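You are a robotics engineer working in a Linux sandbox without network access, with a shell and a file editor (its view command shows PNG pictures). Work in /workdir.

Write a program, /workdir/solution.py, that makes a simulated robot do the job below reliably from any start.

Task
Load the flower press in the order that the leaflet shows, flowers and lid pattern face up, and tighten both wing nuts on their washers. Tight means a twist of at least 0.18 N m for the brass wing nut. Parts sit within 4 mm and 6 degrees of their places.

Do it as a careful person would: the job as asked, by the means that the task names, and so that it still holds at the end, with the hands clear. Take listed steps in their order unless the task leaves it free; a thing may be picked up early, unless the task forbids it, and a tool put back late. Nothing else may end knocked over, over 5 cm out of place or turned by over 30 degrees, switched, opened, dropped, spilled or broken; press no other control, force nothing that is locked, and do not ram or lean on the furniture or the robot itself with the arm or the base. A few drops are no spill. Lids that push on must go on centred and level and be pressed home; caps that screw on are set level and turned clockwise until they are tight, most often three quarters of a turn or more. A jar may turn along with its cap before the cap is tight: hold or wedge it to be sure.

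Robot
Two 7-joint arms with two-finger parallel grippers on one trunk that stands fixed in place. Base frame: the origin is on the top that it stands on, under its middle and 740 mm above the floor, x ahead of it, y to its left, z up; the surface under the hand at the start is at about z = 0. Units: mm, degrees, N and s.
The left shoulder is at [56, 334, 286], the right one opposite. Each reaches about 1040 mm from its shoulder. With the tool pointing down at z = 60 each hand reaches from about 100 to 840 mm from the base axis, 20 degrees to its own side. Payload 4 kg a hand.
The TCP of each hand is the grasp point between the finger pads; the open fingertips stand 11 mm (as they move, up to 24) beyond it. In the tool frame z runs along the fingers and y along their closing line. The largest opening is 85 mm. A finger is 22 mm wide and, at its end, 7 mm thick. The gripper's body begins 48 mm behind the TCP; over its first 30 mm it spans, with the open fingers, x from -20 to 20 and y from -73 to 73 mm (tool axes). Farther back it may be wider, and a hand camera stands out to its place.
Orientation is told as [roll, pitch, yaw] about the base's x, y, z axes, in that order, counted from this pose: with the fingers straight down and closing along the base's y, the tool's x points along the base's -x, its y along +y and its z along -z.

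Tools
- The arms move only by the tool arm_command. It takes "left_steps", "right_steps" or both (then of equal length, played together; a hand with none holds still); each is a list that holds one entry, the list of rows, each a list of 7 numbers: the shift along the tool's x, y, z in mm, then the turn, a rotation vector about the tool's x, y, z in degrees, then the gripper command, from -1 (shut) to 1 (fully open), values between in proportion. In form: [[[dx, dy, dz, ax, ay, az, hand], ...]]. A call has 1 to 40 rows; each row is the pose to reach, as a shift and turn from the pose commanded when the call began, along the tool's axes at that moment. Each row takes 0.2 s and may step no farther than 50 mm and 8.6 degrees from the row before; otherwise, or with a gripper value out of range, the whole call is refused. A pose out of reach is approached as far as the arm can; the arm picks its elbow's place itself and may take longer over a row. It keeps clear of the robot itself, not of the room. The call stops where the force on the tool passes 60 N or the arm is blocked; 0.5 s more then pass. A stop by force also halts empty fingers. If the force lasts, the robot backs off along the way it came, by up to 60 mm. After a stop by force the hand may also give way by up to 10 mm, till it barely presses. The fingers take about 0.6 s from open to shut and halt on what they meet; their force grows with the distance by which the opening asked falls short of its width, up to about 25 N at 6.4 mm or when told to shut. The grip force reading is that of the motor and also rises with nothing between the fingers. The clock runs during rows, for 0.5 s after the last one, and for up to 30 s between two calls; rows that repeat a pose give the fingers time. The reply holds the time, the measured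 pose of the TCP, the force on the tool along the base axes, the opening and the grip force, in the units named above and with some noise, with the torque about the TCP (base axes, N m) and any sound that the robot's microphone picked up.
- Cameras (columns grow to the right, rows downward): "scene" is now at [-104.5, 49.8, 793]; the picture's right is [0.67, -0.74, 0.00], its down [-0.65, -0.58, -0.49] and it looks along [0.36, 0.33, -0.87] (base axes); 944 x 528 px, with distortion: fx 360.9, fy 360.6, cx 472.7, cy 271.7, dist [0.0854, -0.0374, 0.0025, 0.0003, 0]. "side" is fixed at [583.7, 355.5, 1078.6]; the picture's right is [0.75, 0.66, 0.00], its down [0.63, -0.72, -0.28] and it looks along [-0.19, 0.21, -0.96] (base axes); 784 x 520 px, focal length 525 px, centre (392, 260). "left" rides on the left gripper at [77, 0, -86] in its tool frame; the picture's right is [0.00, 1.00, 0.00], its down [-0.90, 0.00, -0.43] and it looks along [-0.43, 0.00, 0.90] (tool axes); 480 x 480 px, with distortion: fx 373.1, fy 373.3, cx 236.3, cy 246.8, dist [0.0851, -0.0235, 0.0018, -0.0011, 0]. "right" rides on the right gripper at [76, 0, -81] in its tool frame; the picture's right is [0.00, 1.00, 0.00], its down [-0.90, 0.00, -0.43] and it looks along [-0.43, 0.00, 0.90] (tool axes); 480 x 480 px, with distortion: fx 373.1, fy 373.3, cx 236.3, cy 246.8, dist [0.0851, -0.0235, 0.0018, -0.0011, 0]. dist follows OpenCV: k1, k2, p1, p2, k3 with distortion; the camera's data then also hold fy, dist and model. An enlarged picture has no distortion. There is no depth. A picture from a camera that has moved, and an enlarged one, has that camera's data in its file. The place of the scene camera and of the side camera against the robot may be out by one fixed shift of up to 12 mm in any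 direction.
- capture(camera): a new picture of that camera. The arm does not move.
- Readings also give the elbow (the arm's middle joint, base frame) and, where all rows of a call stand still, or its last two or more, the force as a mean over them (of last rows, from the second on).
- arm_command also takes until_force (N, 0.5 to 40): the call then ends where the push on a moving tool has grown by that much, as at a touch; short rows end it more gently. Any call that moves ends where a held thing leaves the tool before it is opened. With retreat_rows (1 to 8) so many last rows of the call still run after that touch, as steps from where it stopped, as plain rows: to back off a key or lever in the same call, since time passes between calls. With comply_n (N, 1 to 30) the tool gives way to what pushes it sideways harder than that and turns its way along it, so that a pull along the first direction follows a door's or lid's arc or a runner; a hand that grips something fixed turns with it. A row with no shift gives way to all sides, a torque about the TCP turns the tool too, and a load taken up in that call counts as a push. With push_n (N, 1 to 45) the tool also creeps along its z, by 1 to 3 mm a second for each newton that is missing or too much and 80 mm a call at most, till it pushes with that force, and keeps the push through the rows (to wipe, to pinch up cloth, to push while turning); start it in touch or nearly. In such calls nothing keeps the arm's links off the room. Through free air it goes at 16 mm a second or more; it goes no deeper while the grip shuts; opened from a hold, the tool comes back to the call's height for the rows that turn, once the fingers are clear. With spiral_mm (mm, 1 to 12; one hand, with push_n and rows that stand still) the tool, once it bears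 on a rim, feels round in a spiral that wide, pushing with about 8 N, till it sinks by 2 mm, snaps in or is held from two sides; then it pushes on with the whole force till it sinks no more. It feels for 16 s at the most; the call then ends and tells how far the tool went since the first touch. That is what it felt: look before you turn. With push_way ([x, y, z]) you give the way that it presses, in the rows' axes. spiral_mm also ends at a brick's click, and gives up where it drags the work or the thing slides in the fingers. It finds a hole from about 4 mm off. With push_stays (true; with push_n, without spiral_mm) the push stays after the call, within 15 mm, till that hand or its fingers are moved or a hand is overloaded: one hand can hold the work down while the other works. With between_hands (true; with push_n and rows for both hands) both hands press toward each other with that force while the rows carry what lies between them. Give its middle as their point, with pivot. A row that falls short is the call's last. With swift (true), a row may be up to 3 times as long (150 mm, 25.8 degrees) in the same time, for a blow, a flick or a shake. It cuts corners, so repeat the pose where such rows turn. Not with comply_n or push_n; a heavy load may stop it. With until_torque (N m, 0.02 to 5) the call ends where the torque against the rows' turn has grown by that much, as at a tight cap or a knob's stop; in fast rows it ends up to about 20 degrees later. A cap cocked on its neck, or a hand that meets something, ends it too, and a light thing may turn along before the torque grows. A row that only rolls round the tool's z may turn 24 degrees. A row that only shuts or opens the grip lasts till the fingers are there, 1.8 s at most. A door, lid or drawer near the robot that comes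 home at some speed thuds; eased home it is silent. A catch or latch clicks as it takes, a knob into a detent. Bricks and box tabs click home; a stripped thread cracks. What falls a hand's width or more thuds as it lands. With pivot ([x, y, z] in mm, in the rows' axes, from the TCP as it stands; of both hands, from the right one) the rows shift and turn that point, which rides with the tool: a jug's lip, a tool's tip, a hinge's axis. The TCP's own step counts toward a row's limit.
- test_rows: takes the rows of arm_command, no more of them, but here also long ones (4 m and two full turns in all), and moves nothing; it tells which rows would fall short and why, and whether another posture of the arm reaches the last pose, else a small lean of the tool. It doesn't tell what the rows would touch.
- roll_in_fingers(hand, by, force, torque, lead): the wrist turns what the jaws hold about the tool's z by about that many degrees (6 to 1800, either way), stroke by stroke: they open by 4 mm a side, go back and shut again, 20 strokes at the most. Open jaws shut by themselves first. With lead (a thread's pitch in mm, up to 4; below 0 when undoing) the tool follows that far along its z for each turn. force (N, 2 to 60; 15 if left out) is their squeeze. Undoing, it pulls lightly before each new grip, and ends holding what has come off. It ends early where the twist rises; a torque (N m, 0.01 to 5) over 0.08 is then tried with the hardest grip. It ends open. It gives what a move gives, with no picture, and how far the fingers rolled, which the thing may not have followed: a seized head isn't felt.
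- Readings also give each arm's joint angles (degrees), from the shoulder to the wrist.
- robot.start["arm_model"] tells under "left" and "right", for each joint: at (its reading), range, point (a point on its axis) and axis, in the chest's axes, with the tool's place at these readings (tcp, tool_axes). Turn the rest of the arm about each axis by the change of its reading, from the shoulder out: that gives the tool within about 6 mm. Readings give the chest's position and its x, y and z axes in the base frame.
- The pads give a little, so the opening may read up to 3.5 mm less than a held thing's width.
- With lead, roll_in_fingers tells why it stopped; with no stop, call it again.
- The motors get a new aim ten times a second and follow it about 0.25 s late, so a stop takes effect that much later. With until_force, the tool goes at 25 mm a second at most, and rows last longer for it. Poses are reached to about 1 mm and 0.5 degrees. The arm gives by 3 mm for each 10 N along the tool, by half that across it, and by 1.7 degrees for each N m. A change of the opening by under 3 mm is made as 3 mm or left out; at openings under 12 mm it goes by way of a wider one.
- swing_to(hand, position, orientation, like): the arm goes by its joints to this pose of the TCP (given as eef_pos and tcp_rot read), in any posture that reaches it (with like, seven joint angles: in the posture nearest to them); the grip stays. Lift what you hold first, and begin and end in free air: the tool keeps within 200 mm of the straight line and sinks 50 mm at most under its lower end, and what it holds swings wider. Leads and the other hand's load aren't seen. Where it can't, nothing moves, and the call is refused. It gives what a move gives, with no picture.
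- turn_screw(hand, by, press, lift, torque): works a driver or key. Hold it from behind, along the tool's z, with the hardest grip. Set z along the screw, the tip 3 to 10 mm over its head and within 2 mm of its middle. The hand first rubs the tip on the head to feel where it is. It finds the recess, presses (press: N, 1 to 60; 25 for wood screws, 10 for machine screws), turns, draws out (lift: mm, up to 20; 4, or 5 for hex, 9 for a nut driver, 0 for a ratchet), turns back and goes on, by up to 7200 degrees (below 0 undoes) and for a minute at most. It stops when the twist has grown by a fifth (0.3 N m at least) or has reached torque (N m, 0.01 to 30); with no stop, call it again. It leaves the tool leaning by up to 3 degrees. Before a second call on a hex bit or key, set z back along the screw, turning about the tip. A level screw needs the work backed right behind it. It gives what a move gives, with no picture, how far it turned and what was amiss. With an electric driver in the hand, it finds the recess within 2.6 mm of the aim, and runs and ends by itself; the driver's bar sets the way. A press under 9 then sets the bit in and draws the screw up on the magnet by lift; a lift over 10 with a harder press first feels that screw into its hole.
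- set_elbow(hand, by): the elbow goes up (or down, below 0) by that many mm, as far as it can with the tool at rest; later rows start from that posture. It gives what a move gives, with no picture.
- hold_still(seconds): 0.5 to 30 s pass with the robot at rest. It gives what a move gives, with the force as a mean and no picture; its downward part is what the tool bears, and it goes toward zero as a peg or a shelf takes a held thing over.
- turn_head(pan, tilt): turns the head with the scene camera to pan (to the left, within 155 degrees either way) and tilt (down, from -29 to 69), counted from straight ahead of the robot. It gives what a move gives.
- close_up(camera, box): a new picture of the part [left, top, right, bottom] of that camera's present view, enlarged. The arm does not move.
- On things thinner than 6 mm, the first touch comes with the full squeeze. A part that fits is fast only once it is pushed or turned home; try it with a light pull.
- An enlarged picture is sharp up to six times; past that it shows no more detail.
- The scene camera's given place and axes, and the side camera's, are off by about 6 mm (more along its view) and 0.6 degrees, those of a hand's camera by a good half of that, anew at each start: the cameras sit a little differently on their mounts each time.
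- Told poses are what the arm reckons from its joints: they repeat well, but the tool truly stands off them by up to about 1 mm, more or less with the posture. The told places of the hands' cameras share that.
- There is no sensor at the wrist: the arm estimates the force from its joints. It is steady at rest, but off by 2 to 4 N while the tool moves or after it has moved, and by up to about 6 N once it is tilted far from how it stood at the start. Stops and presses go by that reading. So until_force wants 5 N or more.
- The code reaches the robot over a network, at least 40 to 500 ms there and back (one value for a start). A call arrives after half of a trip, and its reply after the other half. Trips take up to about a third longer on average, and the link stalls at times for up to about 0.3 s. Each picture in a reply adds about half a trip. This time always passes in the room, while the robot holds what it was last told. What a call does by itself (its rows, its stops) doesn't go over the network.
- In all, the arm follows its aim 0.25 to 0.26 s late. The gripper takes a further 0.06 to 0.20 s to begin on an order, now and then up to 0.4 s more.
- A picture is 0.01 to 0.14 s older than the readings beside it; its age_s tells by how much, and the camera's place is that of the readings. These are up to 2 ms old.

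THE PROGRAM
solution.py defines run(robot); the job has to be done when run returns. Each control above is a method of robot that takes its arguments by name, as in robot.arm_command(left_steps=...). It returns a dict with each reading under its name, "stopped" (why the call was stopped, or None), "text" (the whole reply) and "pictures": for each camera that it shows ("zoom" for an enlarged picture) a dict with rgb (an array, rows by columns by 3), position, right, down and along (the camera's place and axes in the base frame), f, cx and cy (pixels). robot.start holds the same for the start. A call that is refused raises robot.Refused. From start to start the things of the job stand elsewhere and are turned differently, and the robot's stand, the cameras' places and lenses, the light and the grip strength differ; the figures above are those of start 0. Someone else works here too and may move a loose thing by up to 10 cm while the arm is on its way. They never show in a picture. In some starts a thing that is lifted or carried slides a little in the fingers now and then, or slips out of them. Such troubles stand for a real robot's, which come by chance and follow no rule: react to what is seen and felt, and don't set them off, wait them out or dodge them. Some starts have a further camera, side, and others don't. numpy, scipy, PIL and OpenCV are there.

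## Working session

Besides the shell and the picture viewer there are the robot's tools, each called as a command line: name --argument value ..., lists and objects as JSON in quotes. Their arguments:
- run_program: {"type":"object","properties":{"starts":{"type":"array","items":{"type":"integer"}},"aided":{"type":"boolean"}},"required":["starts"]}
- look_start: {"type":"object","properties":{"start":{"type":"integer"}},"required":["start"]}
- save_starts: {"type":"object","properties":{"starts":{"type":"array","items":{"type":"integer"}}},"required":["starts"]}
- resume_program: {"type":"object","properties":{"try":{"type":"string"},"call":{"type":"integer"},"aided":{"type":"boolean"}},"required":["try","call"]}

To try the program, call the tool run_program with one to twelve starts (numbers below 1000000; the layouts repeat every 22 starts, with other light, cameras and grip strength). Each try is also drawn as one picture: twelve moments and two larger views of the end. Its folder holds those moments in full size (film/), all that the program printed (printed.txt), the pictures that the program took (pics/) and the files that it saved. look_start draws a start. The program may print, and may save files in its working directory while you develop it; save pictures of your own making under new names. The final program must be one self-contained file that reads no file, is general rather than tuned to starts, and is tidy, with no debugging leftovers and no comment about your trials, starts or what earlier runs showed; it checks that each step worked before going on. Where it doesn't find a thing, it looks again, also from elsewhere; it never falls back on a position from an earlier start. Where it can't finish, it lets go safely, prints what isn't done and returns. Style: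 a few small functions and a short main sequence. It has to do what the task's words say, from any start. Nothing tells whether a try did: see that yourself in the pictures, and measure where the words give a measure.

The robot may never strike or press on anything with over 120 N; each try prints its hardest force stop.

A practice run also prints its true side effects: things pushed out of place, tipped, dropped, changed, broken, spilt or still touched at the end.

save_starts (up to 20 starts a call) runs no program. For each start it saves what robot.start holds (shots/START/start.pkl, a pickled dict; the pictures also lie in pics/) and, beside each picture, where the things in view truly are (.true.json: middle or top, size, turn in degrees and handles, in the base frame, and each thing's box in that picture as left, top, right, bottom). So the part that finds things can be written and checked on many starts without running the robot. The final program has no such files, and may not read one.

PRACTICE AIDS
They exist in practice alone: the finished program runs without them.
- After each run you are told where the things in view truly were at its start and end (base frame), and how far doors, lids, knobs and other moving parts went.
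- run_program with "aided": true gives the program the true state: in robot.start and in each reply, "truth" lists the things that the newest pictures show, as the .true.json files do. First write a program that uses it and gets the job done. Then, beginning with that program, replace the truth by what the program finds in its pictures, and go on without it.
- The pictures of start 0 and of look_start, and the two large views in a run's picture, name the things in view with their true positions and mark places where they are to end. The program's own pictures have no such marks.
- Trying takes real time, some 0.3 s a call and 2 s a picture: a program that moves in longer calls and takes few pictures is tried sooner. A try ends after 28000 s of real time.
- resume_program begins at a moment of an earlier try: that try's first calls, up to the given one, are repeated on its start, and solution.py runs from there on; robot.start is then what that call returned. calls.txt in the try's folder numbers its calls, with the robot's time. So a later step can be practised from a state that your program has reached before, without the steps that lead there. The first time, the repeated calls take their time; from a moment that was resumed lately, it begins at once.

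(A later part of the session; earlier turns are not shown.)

```bash
cd /workdir && cat src/c_boards.py src/d_bench.py
```

```text
# The base and the layers

def rounded(length, width, radius=4.0):
    """The outline of a board's top face."""
    arc = ring(radius, count=12)
    signs = [(1, 1), (-1, 1), (-1, -1), (1, -1)]
    return np.vstack([arc[np.arange(3 * k, 3 * k + 4) % 12] + [x * (length / 2 - radius), y * (width / 2 - radius), 0]
                      for k, (x, y) in enumerate(signs)])


LENGTH, WIDTH, HOLE, RACK, BASE, BOLT_TOP = 176.0, 54.0, 73.0, 12.0, 16.0, 65.0
THICKNESS = {'card': 4.4, 'daisy': 3.0, 'fern': 3.0, 'viola': 3.0, 'lid': 10.0}
LEAFLET_ORDER = ['card', 'daisy', 'card', 'fern', 'card', 'viola', 'card', 'lid']
ENDS = [('first', -1), ('second', 1)]
BOARD = Shape([rounded(LENGTH, WIDTH)], pitch=2.0)
LAYER = Shape([rounded(LENGTH, WIDTH), ring(4, (HOLE, 0, 0)), ring(4, (-HOLE, 0, 0))], pitch=1.0)


def bolt(height):
    """What stands out of a bolt, down to this far under its flat tip."""
    return Shape([ring(2)], [np.vstack([ring(3, UP * -height), ring(3, UP * -1), ring(2)])], pitch=0.3)


BOLT_END = bolt(3)


def find_rectangles(view, height, length=LENGTH, width=WIDTH, grain=2.0):
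    """Level rectangles of this size in the picture, the best first."""
    centre = view.middle(height)
    half = min(0.95 * norm(centre - view.eye), 440)
    _, _, colours, shows = view.plan(Pose(centre), (half, half), grain / 2)
    size = (len(shows) // 2, len(shows) // 2)
    colours = cv2.resize(np.sqrt(colours), size, interpolation=cv2.INTER_AREA)
    shows = cv2.erode(cv2.resize(shows.astype(np.float32), size), np.ones((3, 3)))
    slopes = [cv2.Sobel(colours, cv2.CV_32F, *order) / 8 for order in ((1, 0), (0, 1))]
    long, short = round(length / grain / 2), round(width / grain / 2)
    best, best_yaw = np.zeros(size, np.float32), np.zeros(size, np.float32)
    for yaw in np.arange(0, 180, 2.5):
        cos, sin = np.float32(np.cos(np.radians(yaw))), np.float32(np.sin(np.radians(yaw)))
        along, across = (norm(slopes[0] * a + slopes[1] * b, axis=2) for a, b in ((cos, sin), (-sin, cos)))
        twist = cv2.getRotationMatrix2D((size[0] / 2, size[0] / 2), yaw, 1)
        sides = []
        for edge, window, offset, axis in ((across - 2 * along, (2 * long - 4, 1), short, 0),
                                           (along - 2 * across, (1, 2 * short - 4), long, 1)):
            edge = cv2.warpAffine(np.clip(edge / 0.25, 0, 1) * shows, twist, size)
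            edge = cv2.blur(edge, window, borderType=cv2.BORDER_CONSTANT)
            sides += [np.roll(edge, offset, axis), np.roll(edge, -offset, axis)]
        score = np.sqrt(sides[0] * sides[1] + 1e-6) * (0.2 + 0.4 * (sides[2] + sides[3]))
        score = cv2.warpAffine(score, twist, size, flags=cv2.WARP_INVERSE_MAP | cv2.INTER_LINEAR)
        best_yaw[score > best] = yaw
        best = np.maximum(best, score)
    peaks = np.argwhere((best == ndimage.maximum_filter(best, int(40 / grain))) & (best > 0.3))
    peaks = sorted(peaks, key=lambda peak: -best[tuple(peak)])[:14]
    return [Pose(centre + [(col + 0.25) * grain - half, (row + 0.25) * grain - half, 0], spin(best_yaw[row, col]))
            for row, col in peaks]


def kind_of(view, pose):
    """Which layer lies at this pose, told by its colour and its picture."""
    x, y, colours, shows = view.plan(pose, (86, 24))
    logs = np.log(colours + 8)
    border, middle = shows & ((np.abs(y) > 21) | (np.abs(x) > 80)), shows & (np.abs(x) < 50) & (np.abs(y) < 12)
    if middle.sum() < 1500 or border.sum() < 300:
        return None
    ground = np.median(logs[border], axis=0)
    red, green, blue = (logs[middle] - ground).T
    if np.percentile(blue - green, 80) > 0.25:
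        return 'viola'
    if ground[2] - ground[0] > -0.33 and np.percentile(green - (red + blue) / 2, 80) > 0.12:
        return 'fern'
    if ground[2] - ground[0] > -0.33:
        return 'daisy' if np.percentile(red - blue, 80) > 0.06 else None
    return 'lid' if np.median([darkness(view, pose, along, 6, 13.5) for along in (-27, 0, 27)]) > 0.2 else 'card'


def darkness(view, pose, along, inner, outer):
    """How much darker a board is on a small circle than on a larger one round it, in each colour."""
    rings = [np.log(view.pixels(view.project(pose.at(ring(radius, (along, 0, 0))))) + 8) for radius in (outer, inner)]
    return np.median(rings[0], axis=0) - np.median(rings[1], axis=0)


def has_holes(view, pose):
    """Whether both holes show dark, as they do where no bolt fills them."""
    return min(darkness(view, pose, along, 1.5, 8).mean() for along in (-HOLE, HOLE)) > 0.4


def boards_in(view, height):
    """The boards that lie at about this height in a picture."""
    rough = [refine([view], BOARD, pose, (6, 6, 6, 0, 0, 4), 5, 1.2) for pose in find_rectangles(view, height)]
    fitted = [refine([view], BOARD, pose, (2, 2, 3, 2, 2, 1), 3, 0.8) for pose in rough if pose.support > 0.6]
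    return [pose for pose in fitted if pose.support > 0.86 and pose.seen > 0.8 and pose.tilt < 20 and -3 < pose.place[2] < BOLT_TOP]


def leaning_boards(view, point):
    """The boards that lie round a point in a picture, level or leaning on something."""
    boards = []
    for height, roll in ((18, 30), (50, 12)):
        tilts = [(0, 0, 0), (roll, 0, 0), (-roll, 0, 0), (0, 16, 0), (0, -16, 0)]
        for first in range(0, 180, 30):
            poses = [Pose([*point[:2], height], spin(yaw) @ turn(tilt)) for yaw in range(first, first + 30, 5) for tilt in tilts]
            boards += seek(view, BOARD, poses, 140, 2.5)[:3]
    boards = sorted(boards, key=lambda pose: -pose.support)[:16]
    boards = [refine([view], BOARD, pose, (8, 8, 15, 15, 10, 5), 7, 1.5) for pose in boards]
    boards = [refine([view], BOARD, pose, (3, 3, 6, 6, 6, 2), 3, 0.8) for pose in boards if pose.support > 0.55]
    boards = [pose for pose in boards if pose.support > 0.72 and pose.seen > 0.8 and -4 < pose.place[2] < BOLT_TOP + 20]
    return [pose for pose in boards if min(norm(darkness(view, pose, along, 2, 7)) for along in (-HOLE, HOLE)) > 0.2]


def bolt_tip(hand, view, guess, radius=6.0):
    """The flat tip of a bolt near this pose, found in an enlarged picture."""
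    close = hand.enlarge(view, guess.place, radius + 10)
    tip = locate(close, BOLT_END, [guess], radius, 0.15, (0.5, 0.5, 0, 0, 0, 0))
    if tip.support < 0.7:
        save(close, 'tipbad', guess=(guess.place, guess.axes))
    return tip


def bolts_in(hand, view, guess):
    """The press as its two bolts show it, their known spacing giving the height; None if they are not there."""
    tips = [bolt_tip(hand, view, guess @ Pose([x, 0, BOLT_TOP])) for x in (-HOLE, HOLE)]
    line = tips[1].place - tips[0].place
    middle = view.eye + (tips[0].place + line / 2 - view.eye) * 2 * HOLE / norm(line)
    press = Pose(middle - UP * BOLT_TOP, spin(bearing(line)))
    log('bolts', ps(press), [round(tip.support, 2) for tip in tips], round(norm(line), 2))
    return press if min(tip.support for tip in tips) > 0.6 and abs(norm(line) - 2 * HOLE) < 5 else None


# Keeping track of the work

class Bench:
    """What is known of the work, and the looks that keep it up to date."""

    def __init__(self, hand):
        self.hand, self.press, self.top, self.bolts_bare = hand, None, BASE, True
        self.layers, self.stacks, self.misses = [], [], []
        self.open_side = np.zeros(3)
        self.held, self.load, self.way_back, self.left_at = None, None, None, None

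    def bolt(self, end, height=BOLT_TOP):
        return self.press @ Pose([end * HOLE, 0, height])

    def clearance(self, points):
        """How far the nearest of these points stays beside the press."""
        return norm(np.maximum(np.abs(self.press.inverse().at(points))[..., :2] - [LENGTH / 2, WIDTH / 2], 0), axis=-1).min()

    def intrusion(self, points):
        """How deep the worst of these points goes into the table, the press or a bolt."""
        x, y, _ = np.abs(self.press.inverse().at(points)).T
        heights = self.top * (x < LENGTH / 2 + 2) * (y < WIDTH / 2 + 2) + (BOLT_TOP + 2 - self.top) * (np.hypot(x - HOLE, y) < 9)
        return (heights - points[:, 2]).max()

    def missed_with(self, grip):
        """Whether this grip has failed before."""
        return any(grip.gap_to(miss) < 15 and abs(grip.axes[:, 1] @ miss.axes[:, 1]) > 0.8 for miss in self.misses)

    def merit(self, pose):
        """How well a pose suits the arm and keeps wrist and camera off the leaflet, which stands behind the washers."""
        overhang = -np.array([[0, 0, -WRIST], self.hand.camera.place]) @ pose.axes.T @ self.open_side
        return min(self.hand.ease(pose), 12) - max(overhang.max() - 20, 0) / 12

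    def look(self):
        view = self.hand.look()
        if self.held:
            view.hide((view.tool @ self.held).at(self.load))
        return view

    def look_at(self, point, distance, not_from=None):
        """Look down at a point with as little turning of the hand as the arm's reach allows, but not from near this eye."""
        hand, yaw = self.hand, angles_of(self.hand.aim.axes)[0]
        turns = sorted(((k, lean) for k in range(-180, 180, 20) for lean in (10, 0, 22, -12, 35)),
                       key=lambda turn: abs(turn[0]) + 5 * abs(turn[1] - 8))
        stances = [hand.stance(point, attitude(yaw + k, lean), distance) for k, lean in turns]
        if not_from is not None:
            old_eye = point + (not_from - point) * distance / norm(not_from - point)
            stances = [pose for pose in stances if norm(pose.at(hand.camera.place) - old_eye) > distance / 4]
        stance = hand.easiest(stances)
        hand.travel(stance, stance.place[2])
        return self.look()

    def take_in(self, view):
        """Note the loose layers that a picture shows, and the boards that may be the press."""
        for pose in boards_in(view, BASE) + (boards_in(view, self.top) if self.top > BASE + 10 else []):
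            self.layers = [(kind, known) for kind, known in self.layers if known.gap_to(pose) > 25]
            shaft = bolt(BOLT_TOP - self.top)
            shafts = np.mean([refine([view], shaft, pose @ Pose([x, 0, BOLT_TOP - self.top]), (1, 1, 0, 0, 0, 0), 1.5, 0.7).support
                              for x in (-HOLE, HOLE)])
            holed = has_holes(view, pose)
            log('  board', kind_of(view, pose), ps(pose), round(shafts, 2), holed)
            if holed and not (self.press and self.press.gap_to(pose) < 4):
                self.layers.append((kind_of(view, pose), pose))
            if abs(pose.place[2] - self.top) < 15 and (shafts > (0.65 if holed else 0.4) or not self.bolts_bare):
                self.stacks.append(Pose([*pose.place[:2], 0], spin(pose.yaw), shafts))

    def survey(self, found, near=None):
        """Look over the arm's side of the table, first round a likely place, until the thing is found."""
        hand = self.hand
        spots = [hand.shoulder * [1, 1, 0] + spin(hand.sign * angle) @ [radius, 0, 15]
                 for angle, radius in ((25, 520), (55, 300), (-5, 520), (45, 680), (80, 450), (15, 720), (20, 280))]
        for spot, distance in ([] if near is None else [(near, 420)]) + [(spot, 480) for spot in spots]:
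            result = found(self.look_at(spot, distance))
            if result:
                return result
        raise Trouble('not all that is needed can be seen')

    def press_in(self, view, guess):
        """The press near this pose, by its bolts while they are bare and then by its lid; None if it is not there."""
        press, board = self.bolts_bare and self.hand.mount.any() and bolts_in(self.hand, view, guess), Pose(UP)
        if press:
            return press
        for shift in ((0, 0, 0), (0, 12, 0), (0, -12, 0), (14, 0, 0), (-14, 0, 0)):
            if board.support < 0.88:
                fit = refine([view], BOARD, guess @ Pose(shift + UP * self.top), (8, 8, 6 * self.bolts_bare, 0, 0, 3), 10, 0.8)
                board = max(board, fit, key=lambda pose: pose.support)
        log('top', ps(board))
        if board.support < 0.6:
            return None
        if self.bolts_bare:
            return bolts_in(self.hand, view, board.lifted_to(board.place[2] - BASE if self.top == BASE else 0))
        return board + UP * -self.top if board.support > 0.8 else None

    def measure_press(self, guess):
        """Look at the press past both sides of the fingers; tell the picture if it is there."""
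        hand, back = self.hand, Pose([-30, 0, -80])
        yaw = 90 * np.sign(wrap(angles_of(hand.aim.axes)[0] - guess.yaw) + 1e-6)
        hand.travel(hand.clear(hand.easiest(guess @ Pose(UP * BOLT_TOP, attitude(yaw + flip)) @ back for flip in (0, 180))))
        view = self.look()
        press = self.press_in(view, guess)
        if not press:
            return None
        turned_round = self.press and abs(wrap(press.yaw - self.press.yaw)) > 90
        self.press = press.turned(UP * 180) if turned_round else press
        self.layers = [(kind, known) for kind, known in self.layers if known.gap_to(press) > 4]
        return view

    def find_press(self):
        """Measure the press where it was, or search for it; tell the last picture of it."""
        def found(view):
            self.stacks = []
            self.take_in(view)
            guesses = sorted(self.stacks, key=lambda pose: -pose.support)
            return next(filter(None, map(self.measure_press, guesses)), None)

        return self.press and self.measure_press(self.press) or self.survey(found, self.press and self.press.place)

    def calibrate(self):
        """Find how the camera sits on its mount by looking at the bolts from several sides."""
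        self.find_press()
        hand, views, goals = self.hand, [], []
        stances = [self.press @ Pose(UP * BOLT_TOP, attitude(yaw, lean)) @ Pose([0, 0, -back]) for yaw, lean, back in
                   ((0, 0, 50), (0, -15, 130), (90, 20, 110), (180, 0, 50), (180, 15, 130), (270, -10, 110))]
        ends = block([-HOLE, HOLE], [0], [BOLT_TOP])
        for stance in sorted((pose for pose in stances if hand.ease(pose) > 0), key=lambda pose: hand.wrist_angles(pose)[1]):
            hand.travel(stance)
            view = hand.look()
            press = self.press_in(view, self.press)
            if press:
                views.append(view)
                goals.append(view.project(press.at(ends)))
        expect(len(views) > 3, 'the press is not where it was')

        def misfit(values):
            points = Pose([*values[6:8], 0], spin(values[8])).at(ends)
            for view in views:
                view.correct(values[:6])
            errors = [(view.project(points) - goal).ravel() * 2 for view, goal in zip(views, goals)]
            return np.concatenate(errors + [values[:6] / [3, 3, 3, 0.5, 0.5, 0.5]])

        fit = optimize.least_squares(misfit, [*hand.mount, *self.press.place[:2], self.press.yaw], loss='soft_l1')
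        log('mount', fit.x, 'misfit', np.abs(fit.fun).mean(), np.abs(fit.fun).max(), len(views))
        expect(np.abs(fit.fun).max() < 6, 'the press has moved between the looks')
        hand.mount, self.press = fit.x[:6], Pose([*fit.x[6:8], 0], spin(fit.x[8]))

    def pinch(self, thing, corners, grip, width, slack, lifted=None):
        """Close the open fingers on a thing and lift it a little; they may bear on something this far above the grip."""
        hand = self.hand
        tips = grip.at(block([-11, 11], [-width / 2, width / 2], [finger_length(width)]))
        grip = grip + UP * max(-0.5 - tips[:, 2].min(), 0)
        self.misses.append(grip)
        hand.move(grip @ Pose([0, 0, -22]))
        if hand.feel(hand.trimmed(grip)):
            say(hand, 'touched')
            expect(hand.now.place[2] - grip.place[2] < slack, 'the fingers met something beside the part')
            hand.move(hand.aim + UP * 0.6)
        say(hand, 'at grip')
        hand.grip(0)
        say(hand, 'gripped')
        self.held, self.load, self.way_back = hand.now.inverse() @ thing, corners, hand.aim + UP
        hand.burden = self.held.at(corners)
        hand.move(lifted @ self.held.inverse() if lifted else hand.aim + UP * 14, step=7)
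        expect(self.holds(), 'the fingers closed on nothing')
        self.misses.pop()

    def holds(self):
        return self.held is not None and self.hand.gap > 2

    def measure_held(self, view, shape, freedom, grain):
        """Find how the held thing sits in the fingers, allowing for a slide or a swing about their closing line."""
        expect(self.holds(), 'the part has slipped out of the fingers')
        pads, best = Pose([0, 0, finger_length(self.hand.gap) - 4]), Pose(UP)
        for slide, pitch in ((slide, pitch) for slide in (0, 1, -1) for pitch in (0, 7, -7, 15, -15, 25, -25)):
            guess = view.tool @ pads @ Pose([slide * 20 * grain, 0, 0], turn([0, pitch, 0])) @ pads.inverse() @ self.held
            pose = refine([view], shape, guess, freedom, 16 * grain, 1.5 * grain)
            pose = refine([view], shape, pose, np.array(freedom) / 2, 4 * grain, grain)
            best = max(best, pose, key=lambda fit: fit.support * (fit.seen > 0.2))
            if best.support > 0.85:
                break
        log('held', ps(self.held.inverse() @ view.tool.inverse() @ best)[:-11], round(best.support, 2), round(best.seen, 2), self.hand.gap, slide, pitch)
        if best.support <= 0.85:
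            save(view, 'heldbad', guess=_pl(view.tool @ self.held))
        expect(best.support > 0.7, 'the part sits badly in the fingers')
        self.held = view.tool.inverse() @ best

    def release(self, gap):
        self.hand.grip(gap)
        self.hand.burden = np.zeros((1, 3))
        if self.held:
            self.held, self.left_at = None, (self.hand.now @ self.held).place

    def recover(self):
        """Put back what the fingers hold, and rise clear of the work."""
        hand = self.hand
        with contextlib.suppress(Trouble):
            if self.holds():
                hand.travel(self.way_back + UP * 30)
                hand.feel(self.way_back)
        self.release(hand.gap + 12 if hand.aim_gap < 1 else hand.aim_gap)
        hand.move(hand.aim.lifted_to(max(hand.aim.place[2], 140)))
```

```bash
cd /workdir && cat src/e_layers.py src/f_small.py src/g_washers.py
```

```text
# Loading the layers

OPENING = WIDTH + 14
UNDERSIDE = np.vstack([block([-11, 0, 11], np.outer([-1, 1], [WIDTH / 2, OPENING / 2 + 8]).ravel(), [finger_length(WIDTH)]),
                       block(np.linspace(-19, 19, 5), np.linspace(-68, 68, 15), [finger_length(OPENING) - 42])])


def edge_grip(layer, thickness, lean, flip, shift):
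    """The tool's pose that holds a layer by its long edges, this far from their middle."""
    dip = thickness + 1.5 - 6 * abs(np.sin(np.radians(lean)))
    return layer @ Pose([shift, 0, -dip], attitude(flip, lean)) @ Pose([0, 0, -finger_length(WIDTH)])


def best_grip(bench, layer, thickness):
    """How well the arm can take a layer and bring it to the press, and with which lean, flip and shift."""
    hand, seat = bench.hand, bench.press + UP * (bench.top + thickness)

    def ease(grip):
        return min(hand.ease(grip), hand.ease(grip.lifted_to(max(grip.place[2], 105))))

    def worth(lean, flip, shift):
        grip = edge_grip(layer, thickness, lean, flip, shift)
        at_press = max(ease(edge_grip(seat, thickness, lean, flip + 90 - 90 * way, shift * way)) for way in (-1, 1))
        cramp = np.clip(bench.intrusion(grip.at(UNDERSIDE)) - 2, 0, 8)
        return min(ease(grip), at_press, 16) + ease(grip) / 1000 - abs(lean) / 10 - abs(shift) / 3 - 8 * cramp - 30 * bench.missed_with(grip)

    choices = [(lean, flip, shift) for lean in range(-36, 37, 6) for flip in (0, 180) for shift in range(-60, 61, 20)]
    return max((worth(*choice), choice) for choice in choices)


def fallen_layer(bench, kind):
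    """The layer that has left the fingers, which lies least like those on the racks, with its picture; None if it does not show."""
    spot, view = np.append(bench.left_at[:2], RACK + 8), None

    def oddness(pose):
        askew = min(abs(pose.place[2] - RACK - THICKNESS[kind]) + pose.tilt, 8) + 8 * (bench.clearance(pose.at(BOARD.lines[0])) < 10)
        return askew - pose.gap_to(Pose(spot)) / 30 + 30 * pose.support

    def is_stack(pose):
        return pose.gap_to(bench.press) < 6 and abs(wrap(pose.yaw - bench.press.yaw, 180)) < 5 and pose.place[2] < bench.top + 3

    for _ in range(3):
        view = bench.look_at(spot, 380, view and view.eye)
        boards = leaning_boards(view, spot)
        save(view, 'fallen', spot=spot, kind=kind, top=bench.top, press=_pl(bench.press), boards=[_pl(b) for b in boards])
        boards = [pose for pose in boards if kind_of(view, pose) == kind and not is_stack(pose)]
        if boards:
            log('fallen', ps(bench.press.inverse() @ max(boards, key=oddness)), len(boards))
            return max(boards, key=oddness), view
    return None, view


def way_out(bench, view, layer):
    """The shortest shift that leaves a layer and the fingers beside it on the bare blue table."""
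    clutter = (view.colour[..., 0] > view.colour[..., 2]).astype(np.float32)
    outline = view.project(layer.at(block([-91, 91], [-30, 30], [0, -5])))
    cv2.fillConvexPoly(clutter, cv2.convexHull(outline.astype(np.int32)), 0)
    room = np.vstack([block(range(-90, 91, 6), range(-30, 31, 6), [0]), block(range(-15, 16, 3), [-45, -40, -35, 35, 40, 45], [0])])

    def cost(shift):
        points = Pose([*(layer.place + shift)[:2], 0], spin(layer.yaw)).at(room)
        return view.pixels(view.project(points), clutter).sum() * 3 + 200 * (bench.clearance(points) < 2) + norm(shift)

    return min((shift for radius in range(15, 91, 15) for shift in ring(radius, count=16)), key=cost)


def drag_clear(bench, view, layer):
    """Draw a layer that leans on something or lies hemmed in out into the open, under the shut fingertips."""
    hand, shift = bench.hand, way_out(bench, view, layer)
    spot = layer.at([0, 16 * np.sign(shift @ layer.axes[:, 1] - 200 * layer.axes[2, 1]), 0])
    touch = max((Pose(spot, attitude(layer.yaw + flip, lean)) @ Pose([0, 0, -finger_length(0)]) for lean in (0, -12, 12, -24, 24)
                 for flip in (0, 180)), key=lambda pose: min(hand.ease(pose), hand.ease(pose + shift), 10))
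    log('drag', shift @ bench.press.axes)
    hand.grip(0)
    hand.travel(touch + UP * 20)
    hand.feel(touch + UP * -6, 6)
    say(hand, 'on it')
    hand.move(hand.aim + shift, step=4, push_n=8, push_way=(-hand.aim.axes[2]).tolist())
    say(hand, 'dragged')
    hand.aim = hand.now
    hand.move(hand.aim + UP * 40)
    hand.grip(OPENING)
    bench.left_at, bench.misses = layer.place + shift, []


def freed_layer(bench, kind):
    """The layer that has left the fingers, lying so that they get round it; None if it does not show."""
    for _ in range(3):
        layer, view = fallen_layer(bench, kind)
        if not layer:
            break
        grip = edge_grip(layer, THICKNESS[kind], *best_grip(bench, layer, THICKNESS[kind])[1])
        log('cramp', round(bench.intrusion(grip.at(UNDERSIDE)), 1), len(bench.misses))
        if bench.intrusion(grip.at(UNDERSIDE)) < 5.5 and len(bench.misses) < 2:
            break
        drag_clear(bench, view, layer)
    return layer


def racked_layer(bench, kind, near):
    """The loose layer of this kind that is easiest to take."""
    def found(view):
        bench.take_in(view)
        return kind in dict(bench.layers)

    if kind not in dict(bench.layers):
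        bench.survey(found, near)
    return max((pose for k, pose in bench.layers if k == kind), key=lambda pose: best_grip(bench, pose, THICKNESS[kind]))


def find_layer(bench, kind):
    """Hover over a loose layer of this kind, first of all one that has fallen; tell its pose and the pose that grips it."""
    hand, thickness, near = bench.hand, THICKNESS[kind], None
    for _ in range(4):
        fallen = bench.left_at is not None and freed_layer(bench, kind)
        last = fallen or racked_layer(bench, kind, near)
        bench.layers = [(k, known) for k, known in bench.layers if k != kind or known.gap_to(last) > 25]
        _, choice = best_grip(bench, last, thickness)
        hand.travel(edge_grip(last, thickness, *choice) @ Pose([0, 0, -110]))
        view, near = hand.look(), last.place
        pose = refine([view], LAYER, last, (8, 8, 6, 4 * bool(fallen), 4 * bool(fallen), 4), 9)
        pose = refine([view], LAYER, pose, (2, 2, 3, 2, 2, 1), 2, 0.5)
        log('layer', kind, ps(pose), kind_of(view, pose), choice)
        if pose.support > 0.7 and kind_of(view, pose) == kind and (fallen or has_holes(view, pose)):
            pose = pose if pose.tilt > 2 else Pose(pose.place, spin(pose.yaw))
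            return pose, edge_grip(pose, thickness, *choice)
        save(view, 'layerbad', guess=_pl(last))
        bench.take_in(view)
    raise Trouble(f'no {kind} layer is to be found')


def check_layer(bench):
    """Measure how the layer sits in the fingers; tell the picture."""
    view = bench.hand.look()
    bench.measure_held(view, LAYER, (5, 1.5, 3, 1.5, 4, 1.5), 0.4)
    return view


def thread_layer(bench, thickness):
    """Lower the held layer over both bolts and let it go on the stack."""
    hand = bench.hand

    def tool_at(height, flip):
        return bench.press @ Pose([0, 0, height + thickness], spin(flip)) @ bench.held.inverse()

    bench.find_press()
    flip = max((0, 180), key=lambda flip: min(hand.ease(tool_at(z, flip)) for z in (bench.top, BOLT_TOP + 15)))
    hand.travel(tool_at(BOLT_TOP + 15, flip))
    check_layer(bench)
    hand.sink(tool_at(BOLT_TOP + 2, flip))
    touched = hand.feel(hand.trimmed(tool_at(BOLT_TOP - thickness - 7, flip)))
    say(hand, 'entered')
    view = check_layer(bench)
    layer = bench.press.inverse() @ view.tool @ bench.held
    log('through', ps(layer)[:-11])
    holes = layer.at(block([-HOLE, HOLE], [0], [-thickness]))
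    expect(not touched and holes[:, 2].max() < BOLT_TOP - 2.5, 'the layer caught on a bolt')
    near = max(bench.bolt(-1), bench.bolt(1), key=lambda tip: -norm(view.project(tip.place) - [240, 225]))
    tip = bolt_tip(hand, view, near, 3.0)
    log('tip', (tip.place - near.place) @ bench.press.axes, round(tip.support, 2))
    expect(tip.support > 0.6, 'the bolts have not come through the layer')
    fingertips = bench.held.inverse().at(block([-11, 11], [0], [finger_length(WIDTH)]))
    seat = tool_at(bench.top + 0.7 - min(fingertips[:, 2].min() + thickness, 0), flip)
    hand.feel(hand.trimmed(seat))
    say(hand, 'down')
    expect(bench.holds() and hand.now.place[2] < seat.place[2] + 3, 'the layer does not go down to the stack')
    bench.release(OPENING)


def load_layer(bench, kind):
    """Take a layer up by its long edges, put it on the stack and see that it lies there face up."""
    thickness = THICKNESS[kind]
    bench.hand.grip(OPENING)
    layer, grip = find_layer(bench, kind)
    corners = block([-90, 90], [-29, 29], [0, -thickness])
    level = Pose(layer.place, spin(layer.yaw)).lifted_to(layer.at(corners)[:, 2].max() + 14)
    bench.pinch(layer, corners, grip, WIDTH, thickness - 1, level)
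    check_layer(bench)
    thread_layer(bench, thickness)
    view = bench.find_press()
    log('ON?', kind, kind_of(view, bench.press + UP * (bench.top + thickness)))
    expect(kind_of(view, bench.press + UP * (bench.top + thickness)) == kind, 'the layer does not lie on the stack')
    bench.top += thickness


# Seeing the washers and the wing nuts

WASHER_WIDTH, WASHER_THICKNESS, DECK, RIB = 20.0, 2.0, 8.0, 15.0
RIM = ring(WASHER_WIDTH / 2, UP * WASHER_THICKNESS, 48)
WASHER_CORNERS = np.vstack([RIM, RIM * [1, 1, 0]])
WASHER = Shape([RIM, ring(3.4, UP * WASHER_THICKNESS)], [WASHER_CORNERS], pitch=0.5)
HARDWARE_BLOCK = Shape([rounded(190, 44, 1)], pitch=2.0)

SPAN, HUB_HEIGHT, LEAD_IN, PITCH = 34.0, 10.0, 4.0, 1.0
WING = np.array([(x, y, z) for x, z in ((4.8, 1.7), (12, 4.5), (16.5, 10), (17, 14.9), (15, 18), (11, 18), (4.8, 9))
                 for y in (-1.7, 1.7)])
HUB = np.vstack([ring(6.95, count=36), ring(6, UP * HUB_HEIGHT, 36)])
NUT = Shape([ring(6, UP * HUB_HEIGHT), ring(3.25, UP * HUB_HEIGHT)], [HUB, WING, WING * [-1, 1, 1]], pitch=0.5)
NUT_CORNERS = np.vstack(NUT.solids)
NUT_MIDDLE = UP * 9


def washer_spots(view):
    """Places where the picture shows a ring of a washer's size, taken to lie as high as the washers' ribs."""
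    spots = seek(view, WASHER, [Pose(view.middle(RIB))], 330, 1.0)
    return [spot.place for spot in spots if spot.support > 0.35][:6]


def washer_in(view, point, radius=8.0):
    """The steel washer near this point, level or tipped; its pose is that of its underside."""
    tipped = [Pose(point, turn(spin(yaw) @ [tilt, 0, 0])) for yaw in range(0, 360, 45) for tilt in (22, 40)]
    for poses, play in (([Pose(point)], 0), (tipped, 12)):
        pose = locate(view, WASHER, poses, radius, 0.4, (2, 2, 6, play, play, 0))
        pose = refine([view], WASHER, pose, (1, 1, 6, play, play, 0), 0.8, 0.2) if pose.support else pose
        if pose.support > 0.75:
            break
    return pose


def brass_spots(view):
    """The middles of nut-sized patches of brass colour, the largest first, taken to lie on the table."""
    centre = view.middle(7)
    x, y, colours, shows = view.plan(Pose(centre), [min(norm(centre - view.eye), 400)] * 2)
    red, green, blue = np.moveaxis(np.log(colours + 6), -1, 0)
    brass = shows & (green - blue > 0.5) & (green - blue > 1.2 * (red - green))
    labels, _ = ndimage.label(ndimage.binary_dilation(brass, iterations=4))
    sizes = np.bincount(labels[brass], minlength=1)
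    return [centre + [x[labels == k].mean(), y[labels == k].mean(), 0] for k in np.argsort(-sizes) if 12 < sizes[k] < 900][:8]


def nut_in(view, point, radius=14.0, known=None):
    """The wing nut near this point, lying or standing; its pose is that of its seating face."""
    rough = [known] if known else []
    for tilt, count in ((95, 2), (117, 1), (0, 1)):
        poses = [Pose(point, spin(yaw) @ turn([tilt, 0, 0])) @ Pose(-NUT_MIDDLE) for yaw in range(0, 360 if tilt else 180, 12)]
        found = seek(view, NUT, poses, radius + 9 * (tilt > 0), 0.5)[:count]
        rough += found + [pose.turned([-18, 0, 0]) for pose in found[:1] if tilt == 95]
    fits = [refine([view], NUT, pose, (4, 4, 4, 6, 6, 6), 2.5, 0.4) for pose in rough]
    fits = [refine([view], NUT, pose, (4, 4, 4, 6, 6, 6), 1.0, 0.25) for pose in fits if pose.support > 0.4]
    return max(fits + [Pose(point)], key=lambda pose: pose.support * min(pose.seen + 0.4, 1))


def resting_place(bench, view, spot):
    """Where a spot that was taken to be on the table really is if the press covers it; None if it is on a bolt."""
    on_lid = view.slid(spot, bench.top + 6)
    if min(Pose(on_lid).gap_to(bench.bolt(end)) for end in (-1, 1)) < 20:
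        return None
    return on_lid if bench.clearance(on_lid) == 0 else spot


def find_part(bench, spots_in, part_in, middle, half):
    """Search for a loose washer or nut; tell its pose and the last picture of it.

    It has to show at one place from two sides, which its likeness on the leaflet does not."""
    hand = bench.hand

    def found(view):
        part, places = Pose(UP), [resting_place(bench, view, spot) for spot in spots_in(view)]
        for place in sorted((place for place in places if place is not None), key=bench.clearance):
            if part.support < 0.8:
                part = max(part, part_in(hand.enlarge(view, place, half), place), key=lambda pose: pose.support)
                log('part?', place, ps(part))
        if part.support < 0.55:
            return None
        view = bench.look_at(part.at(middle), 450, view.eye)
        again = part_in(hand.enlarge(view, part.at(middle), half), part.at(middle))
        log('again', ps(again))
        return (again, view) if again.support > 0.72 and again.gap_to(part) < 11 and again.place[2] < BOLT_TOP + 15 else None

    return bench.survey(found, bench.press.place if bench.left_at is None else np.append(bench.left_at[:2], 10))


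def close_look(bench, point, half):
    """An enlarged picture round a point, less what the press hides of it."""
    close = bench.hand.enlarge(bench.hand.look(), point, half)
    if bench.clearance(point) > 0:
        close.hide(bench.press.at(block([-89, 89], [-28, 28], [BASE, bench.top + 1])))
    return close


def check_part(bench, shape):
    """Measure how a washer or a nut sits in the fingers; tell the picture."""
    view = bench.hand.look()
    close = bench.hand.enlarge(view, (view.tool @ bench.held).at(bench.load.mean(0)), 23)
    bench.measure_held(close, shape, (2, 2, 2, 5, 5, 5), 0.18)
    return view


def put_on_bolt(bench, end, shape, depth):
    """Lower the held washer or nut over a bolt, to this far under its tip, and let it go."""
    hand = bench.hand
    tip, axes = bench.bolt(end), spin((hand.aim @ bench.held).yaw)

    def tool_at(height):
        return Pose(tip.place + UP * height, axes) @ bench.held.inverse()

    axes = max((spin(yaw) @ axes for yaw in sorted(range(-180, 180, 30), key=abs)),
               key=lambda turned: min(hand.ease(Pose(tip.place, turned) @ bench.held.inverse()), 12))
    for nudge in (0, 0, 0.9, -0.9):
        hand.travel(tool_at(28))
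        view = check_part(bench, shape)
        tip = bolt_tip(hand, view, bench.bolt(end), 4.0)
        log('tip', tip.place - bench.bolt(end).place, round(tip.support, 2))
        if tip.support < 0.6:
            bench.find_press()
            tip = bench.bolt(end)
            continue
        tip = tip + hand.aim.axes[:, 0] * nudge
        hand.sink(tool_at(2))
        hand.feel(hand.trimmed(tool_at(-depth)), 6)
        say(hand, 'lowered')
        check_part(bench, shape)
        part = hand.now @ bench.held
        log('part', part.place - tip.place, round(part.tilt, 1))
        if part.place[2] < tip.place[2] - 2 and part.gap_to(tip) < 2:
            return bench.release(hand.gap + 12)
    raise Trouble('the part does not go over the bolt')


# Fitting the washers

def closing_line(view, washer):
    """The bearing along which the fingers get past a washer's rim: its level diameter, or else across the rib under it."""
    if washer.tilt > 10:
        return bearing(np.cross(UP, washer.axes[:, 2]))
    under = view.slid(washer.place, RIB) + UP * (DECK - RIB)
    deck = locate(view, HARDWARE_BLOCK, [Pose(under, spin(yaw)) for yaw in range(0, 180, 3)], 32, 1.0, (2, 2, 0, 0, 0, 3))
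    log('deck', ps(deck))
    return deck.yaw


def rim_grip(washer, line):
    return Pose(washer.place + UP * (finger_length(WASHER_WIDTH) - 4), attitude(line + 90))


def fit_washer(bench, end):
    """Find a washer, take it by its rim and put it on a bolt."""
    hand = bench.hand
    if bench.left_at is not None and washer_is_on(bench, end):
        return
    hand.grip(WASHER_WIDTH + 12)
    washer, view = find_part(bench, washer_spots, washer_in, UP, 22)
    if not bench.open_side.any():
        way = (bench.press.place - washer.place) * [1, 1, 0]
        bench.open_side = way / norm(way)
    line = max(closing_line(view, washer) + np.array([0, 180]), key=lambda line: bench.merit(rim_grip(washer, line)))
    hand.travel(rim_grip(washer, line) @ Pose([0, 0, -50]))
    washer = washer_in(close_look(bench, washer.place, 22), washer.place, 10)
    log('washer', ps(washer))
    expect(washer.support > 0.7, 'the washer is not where it was')
    bench.pinch(washer, WASHER_CORNERS, rim_grip(washer, line), WASHER_WIDTH, 3.5)
    check_part(bench, WASHER)
    put_on_bolt(bench, end, WASHER, BOLT_TOP - bench.top - 5)
    expect(washer_is_on(bench, end), 'the washer does not lie round the bolt')


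def washer_is_on(bench, end):
    """Whether a washer lies flat on the lid round this bolt."""
    view = bench.find_press()
    seat = bench.bolt(end, bench.top)
    washer = washer_in(bench.hand.enlarge(view, seat.place, 18), seat.place, 4)
    log('WASHER ON?', washer.place - seat.place, round(washer.support, 2))
    return washer.support > 0.6 and washer.tilt < 10 and norm(washer.place - seat.place) < 3
```

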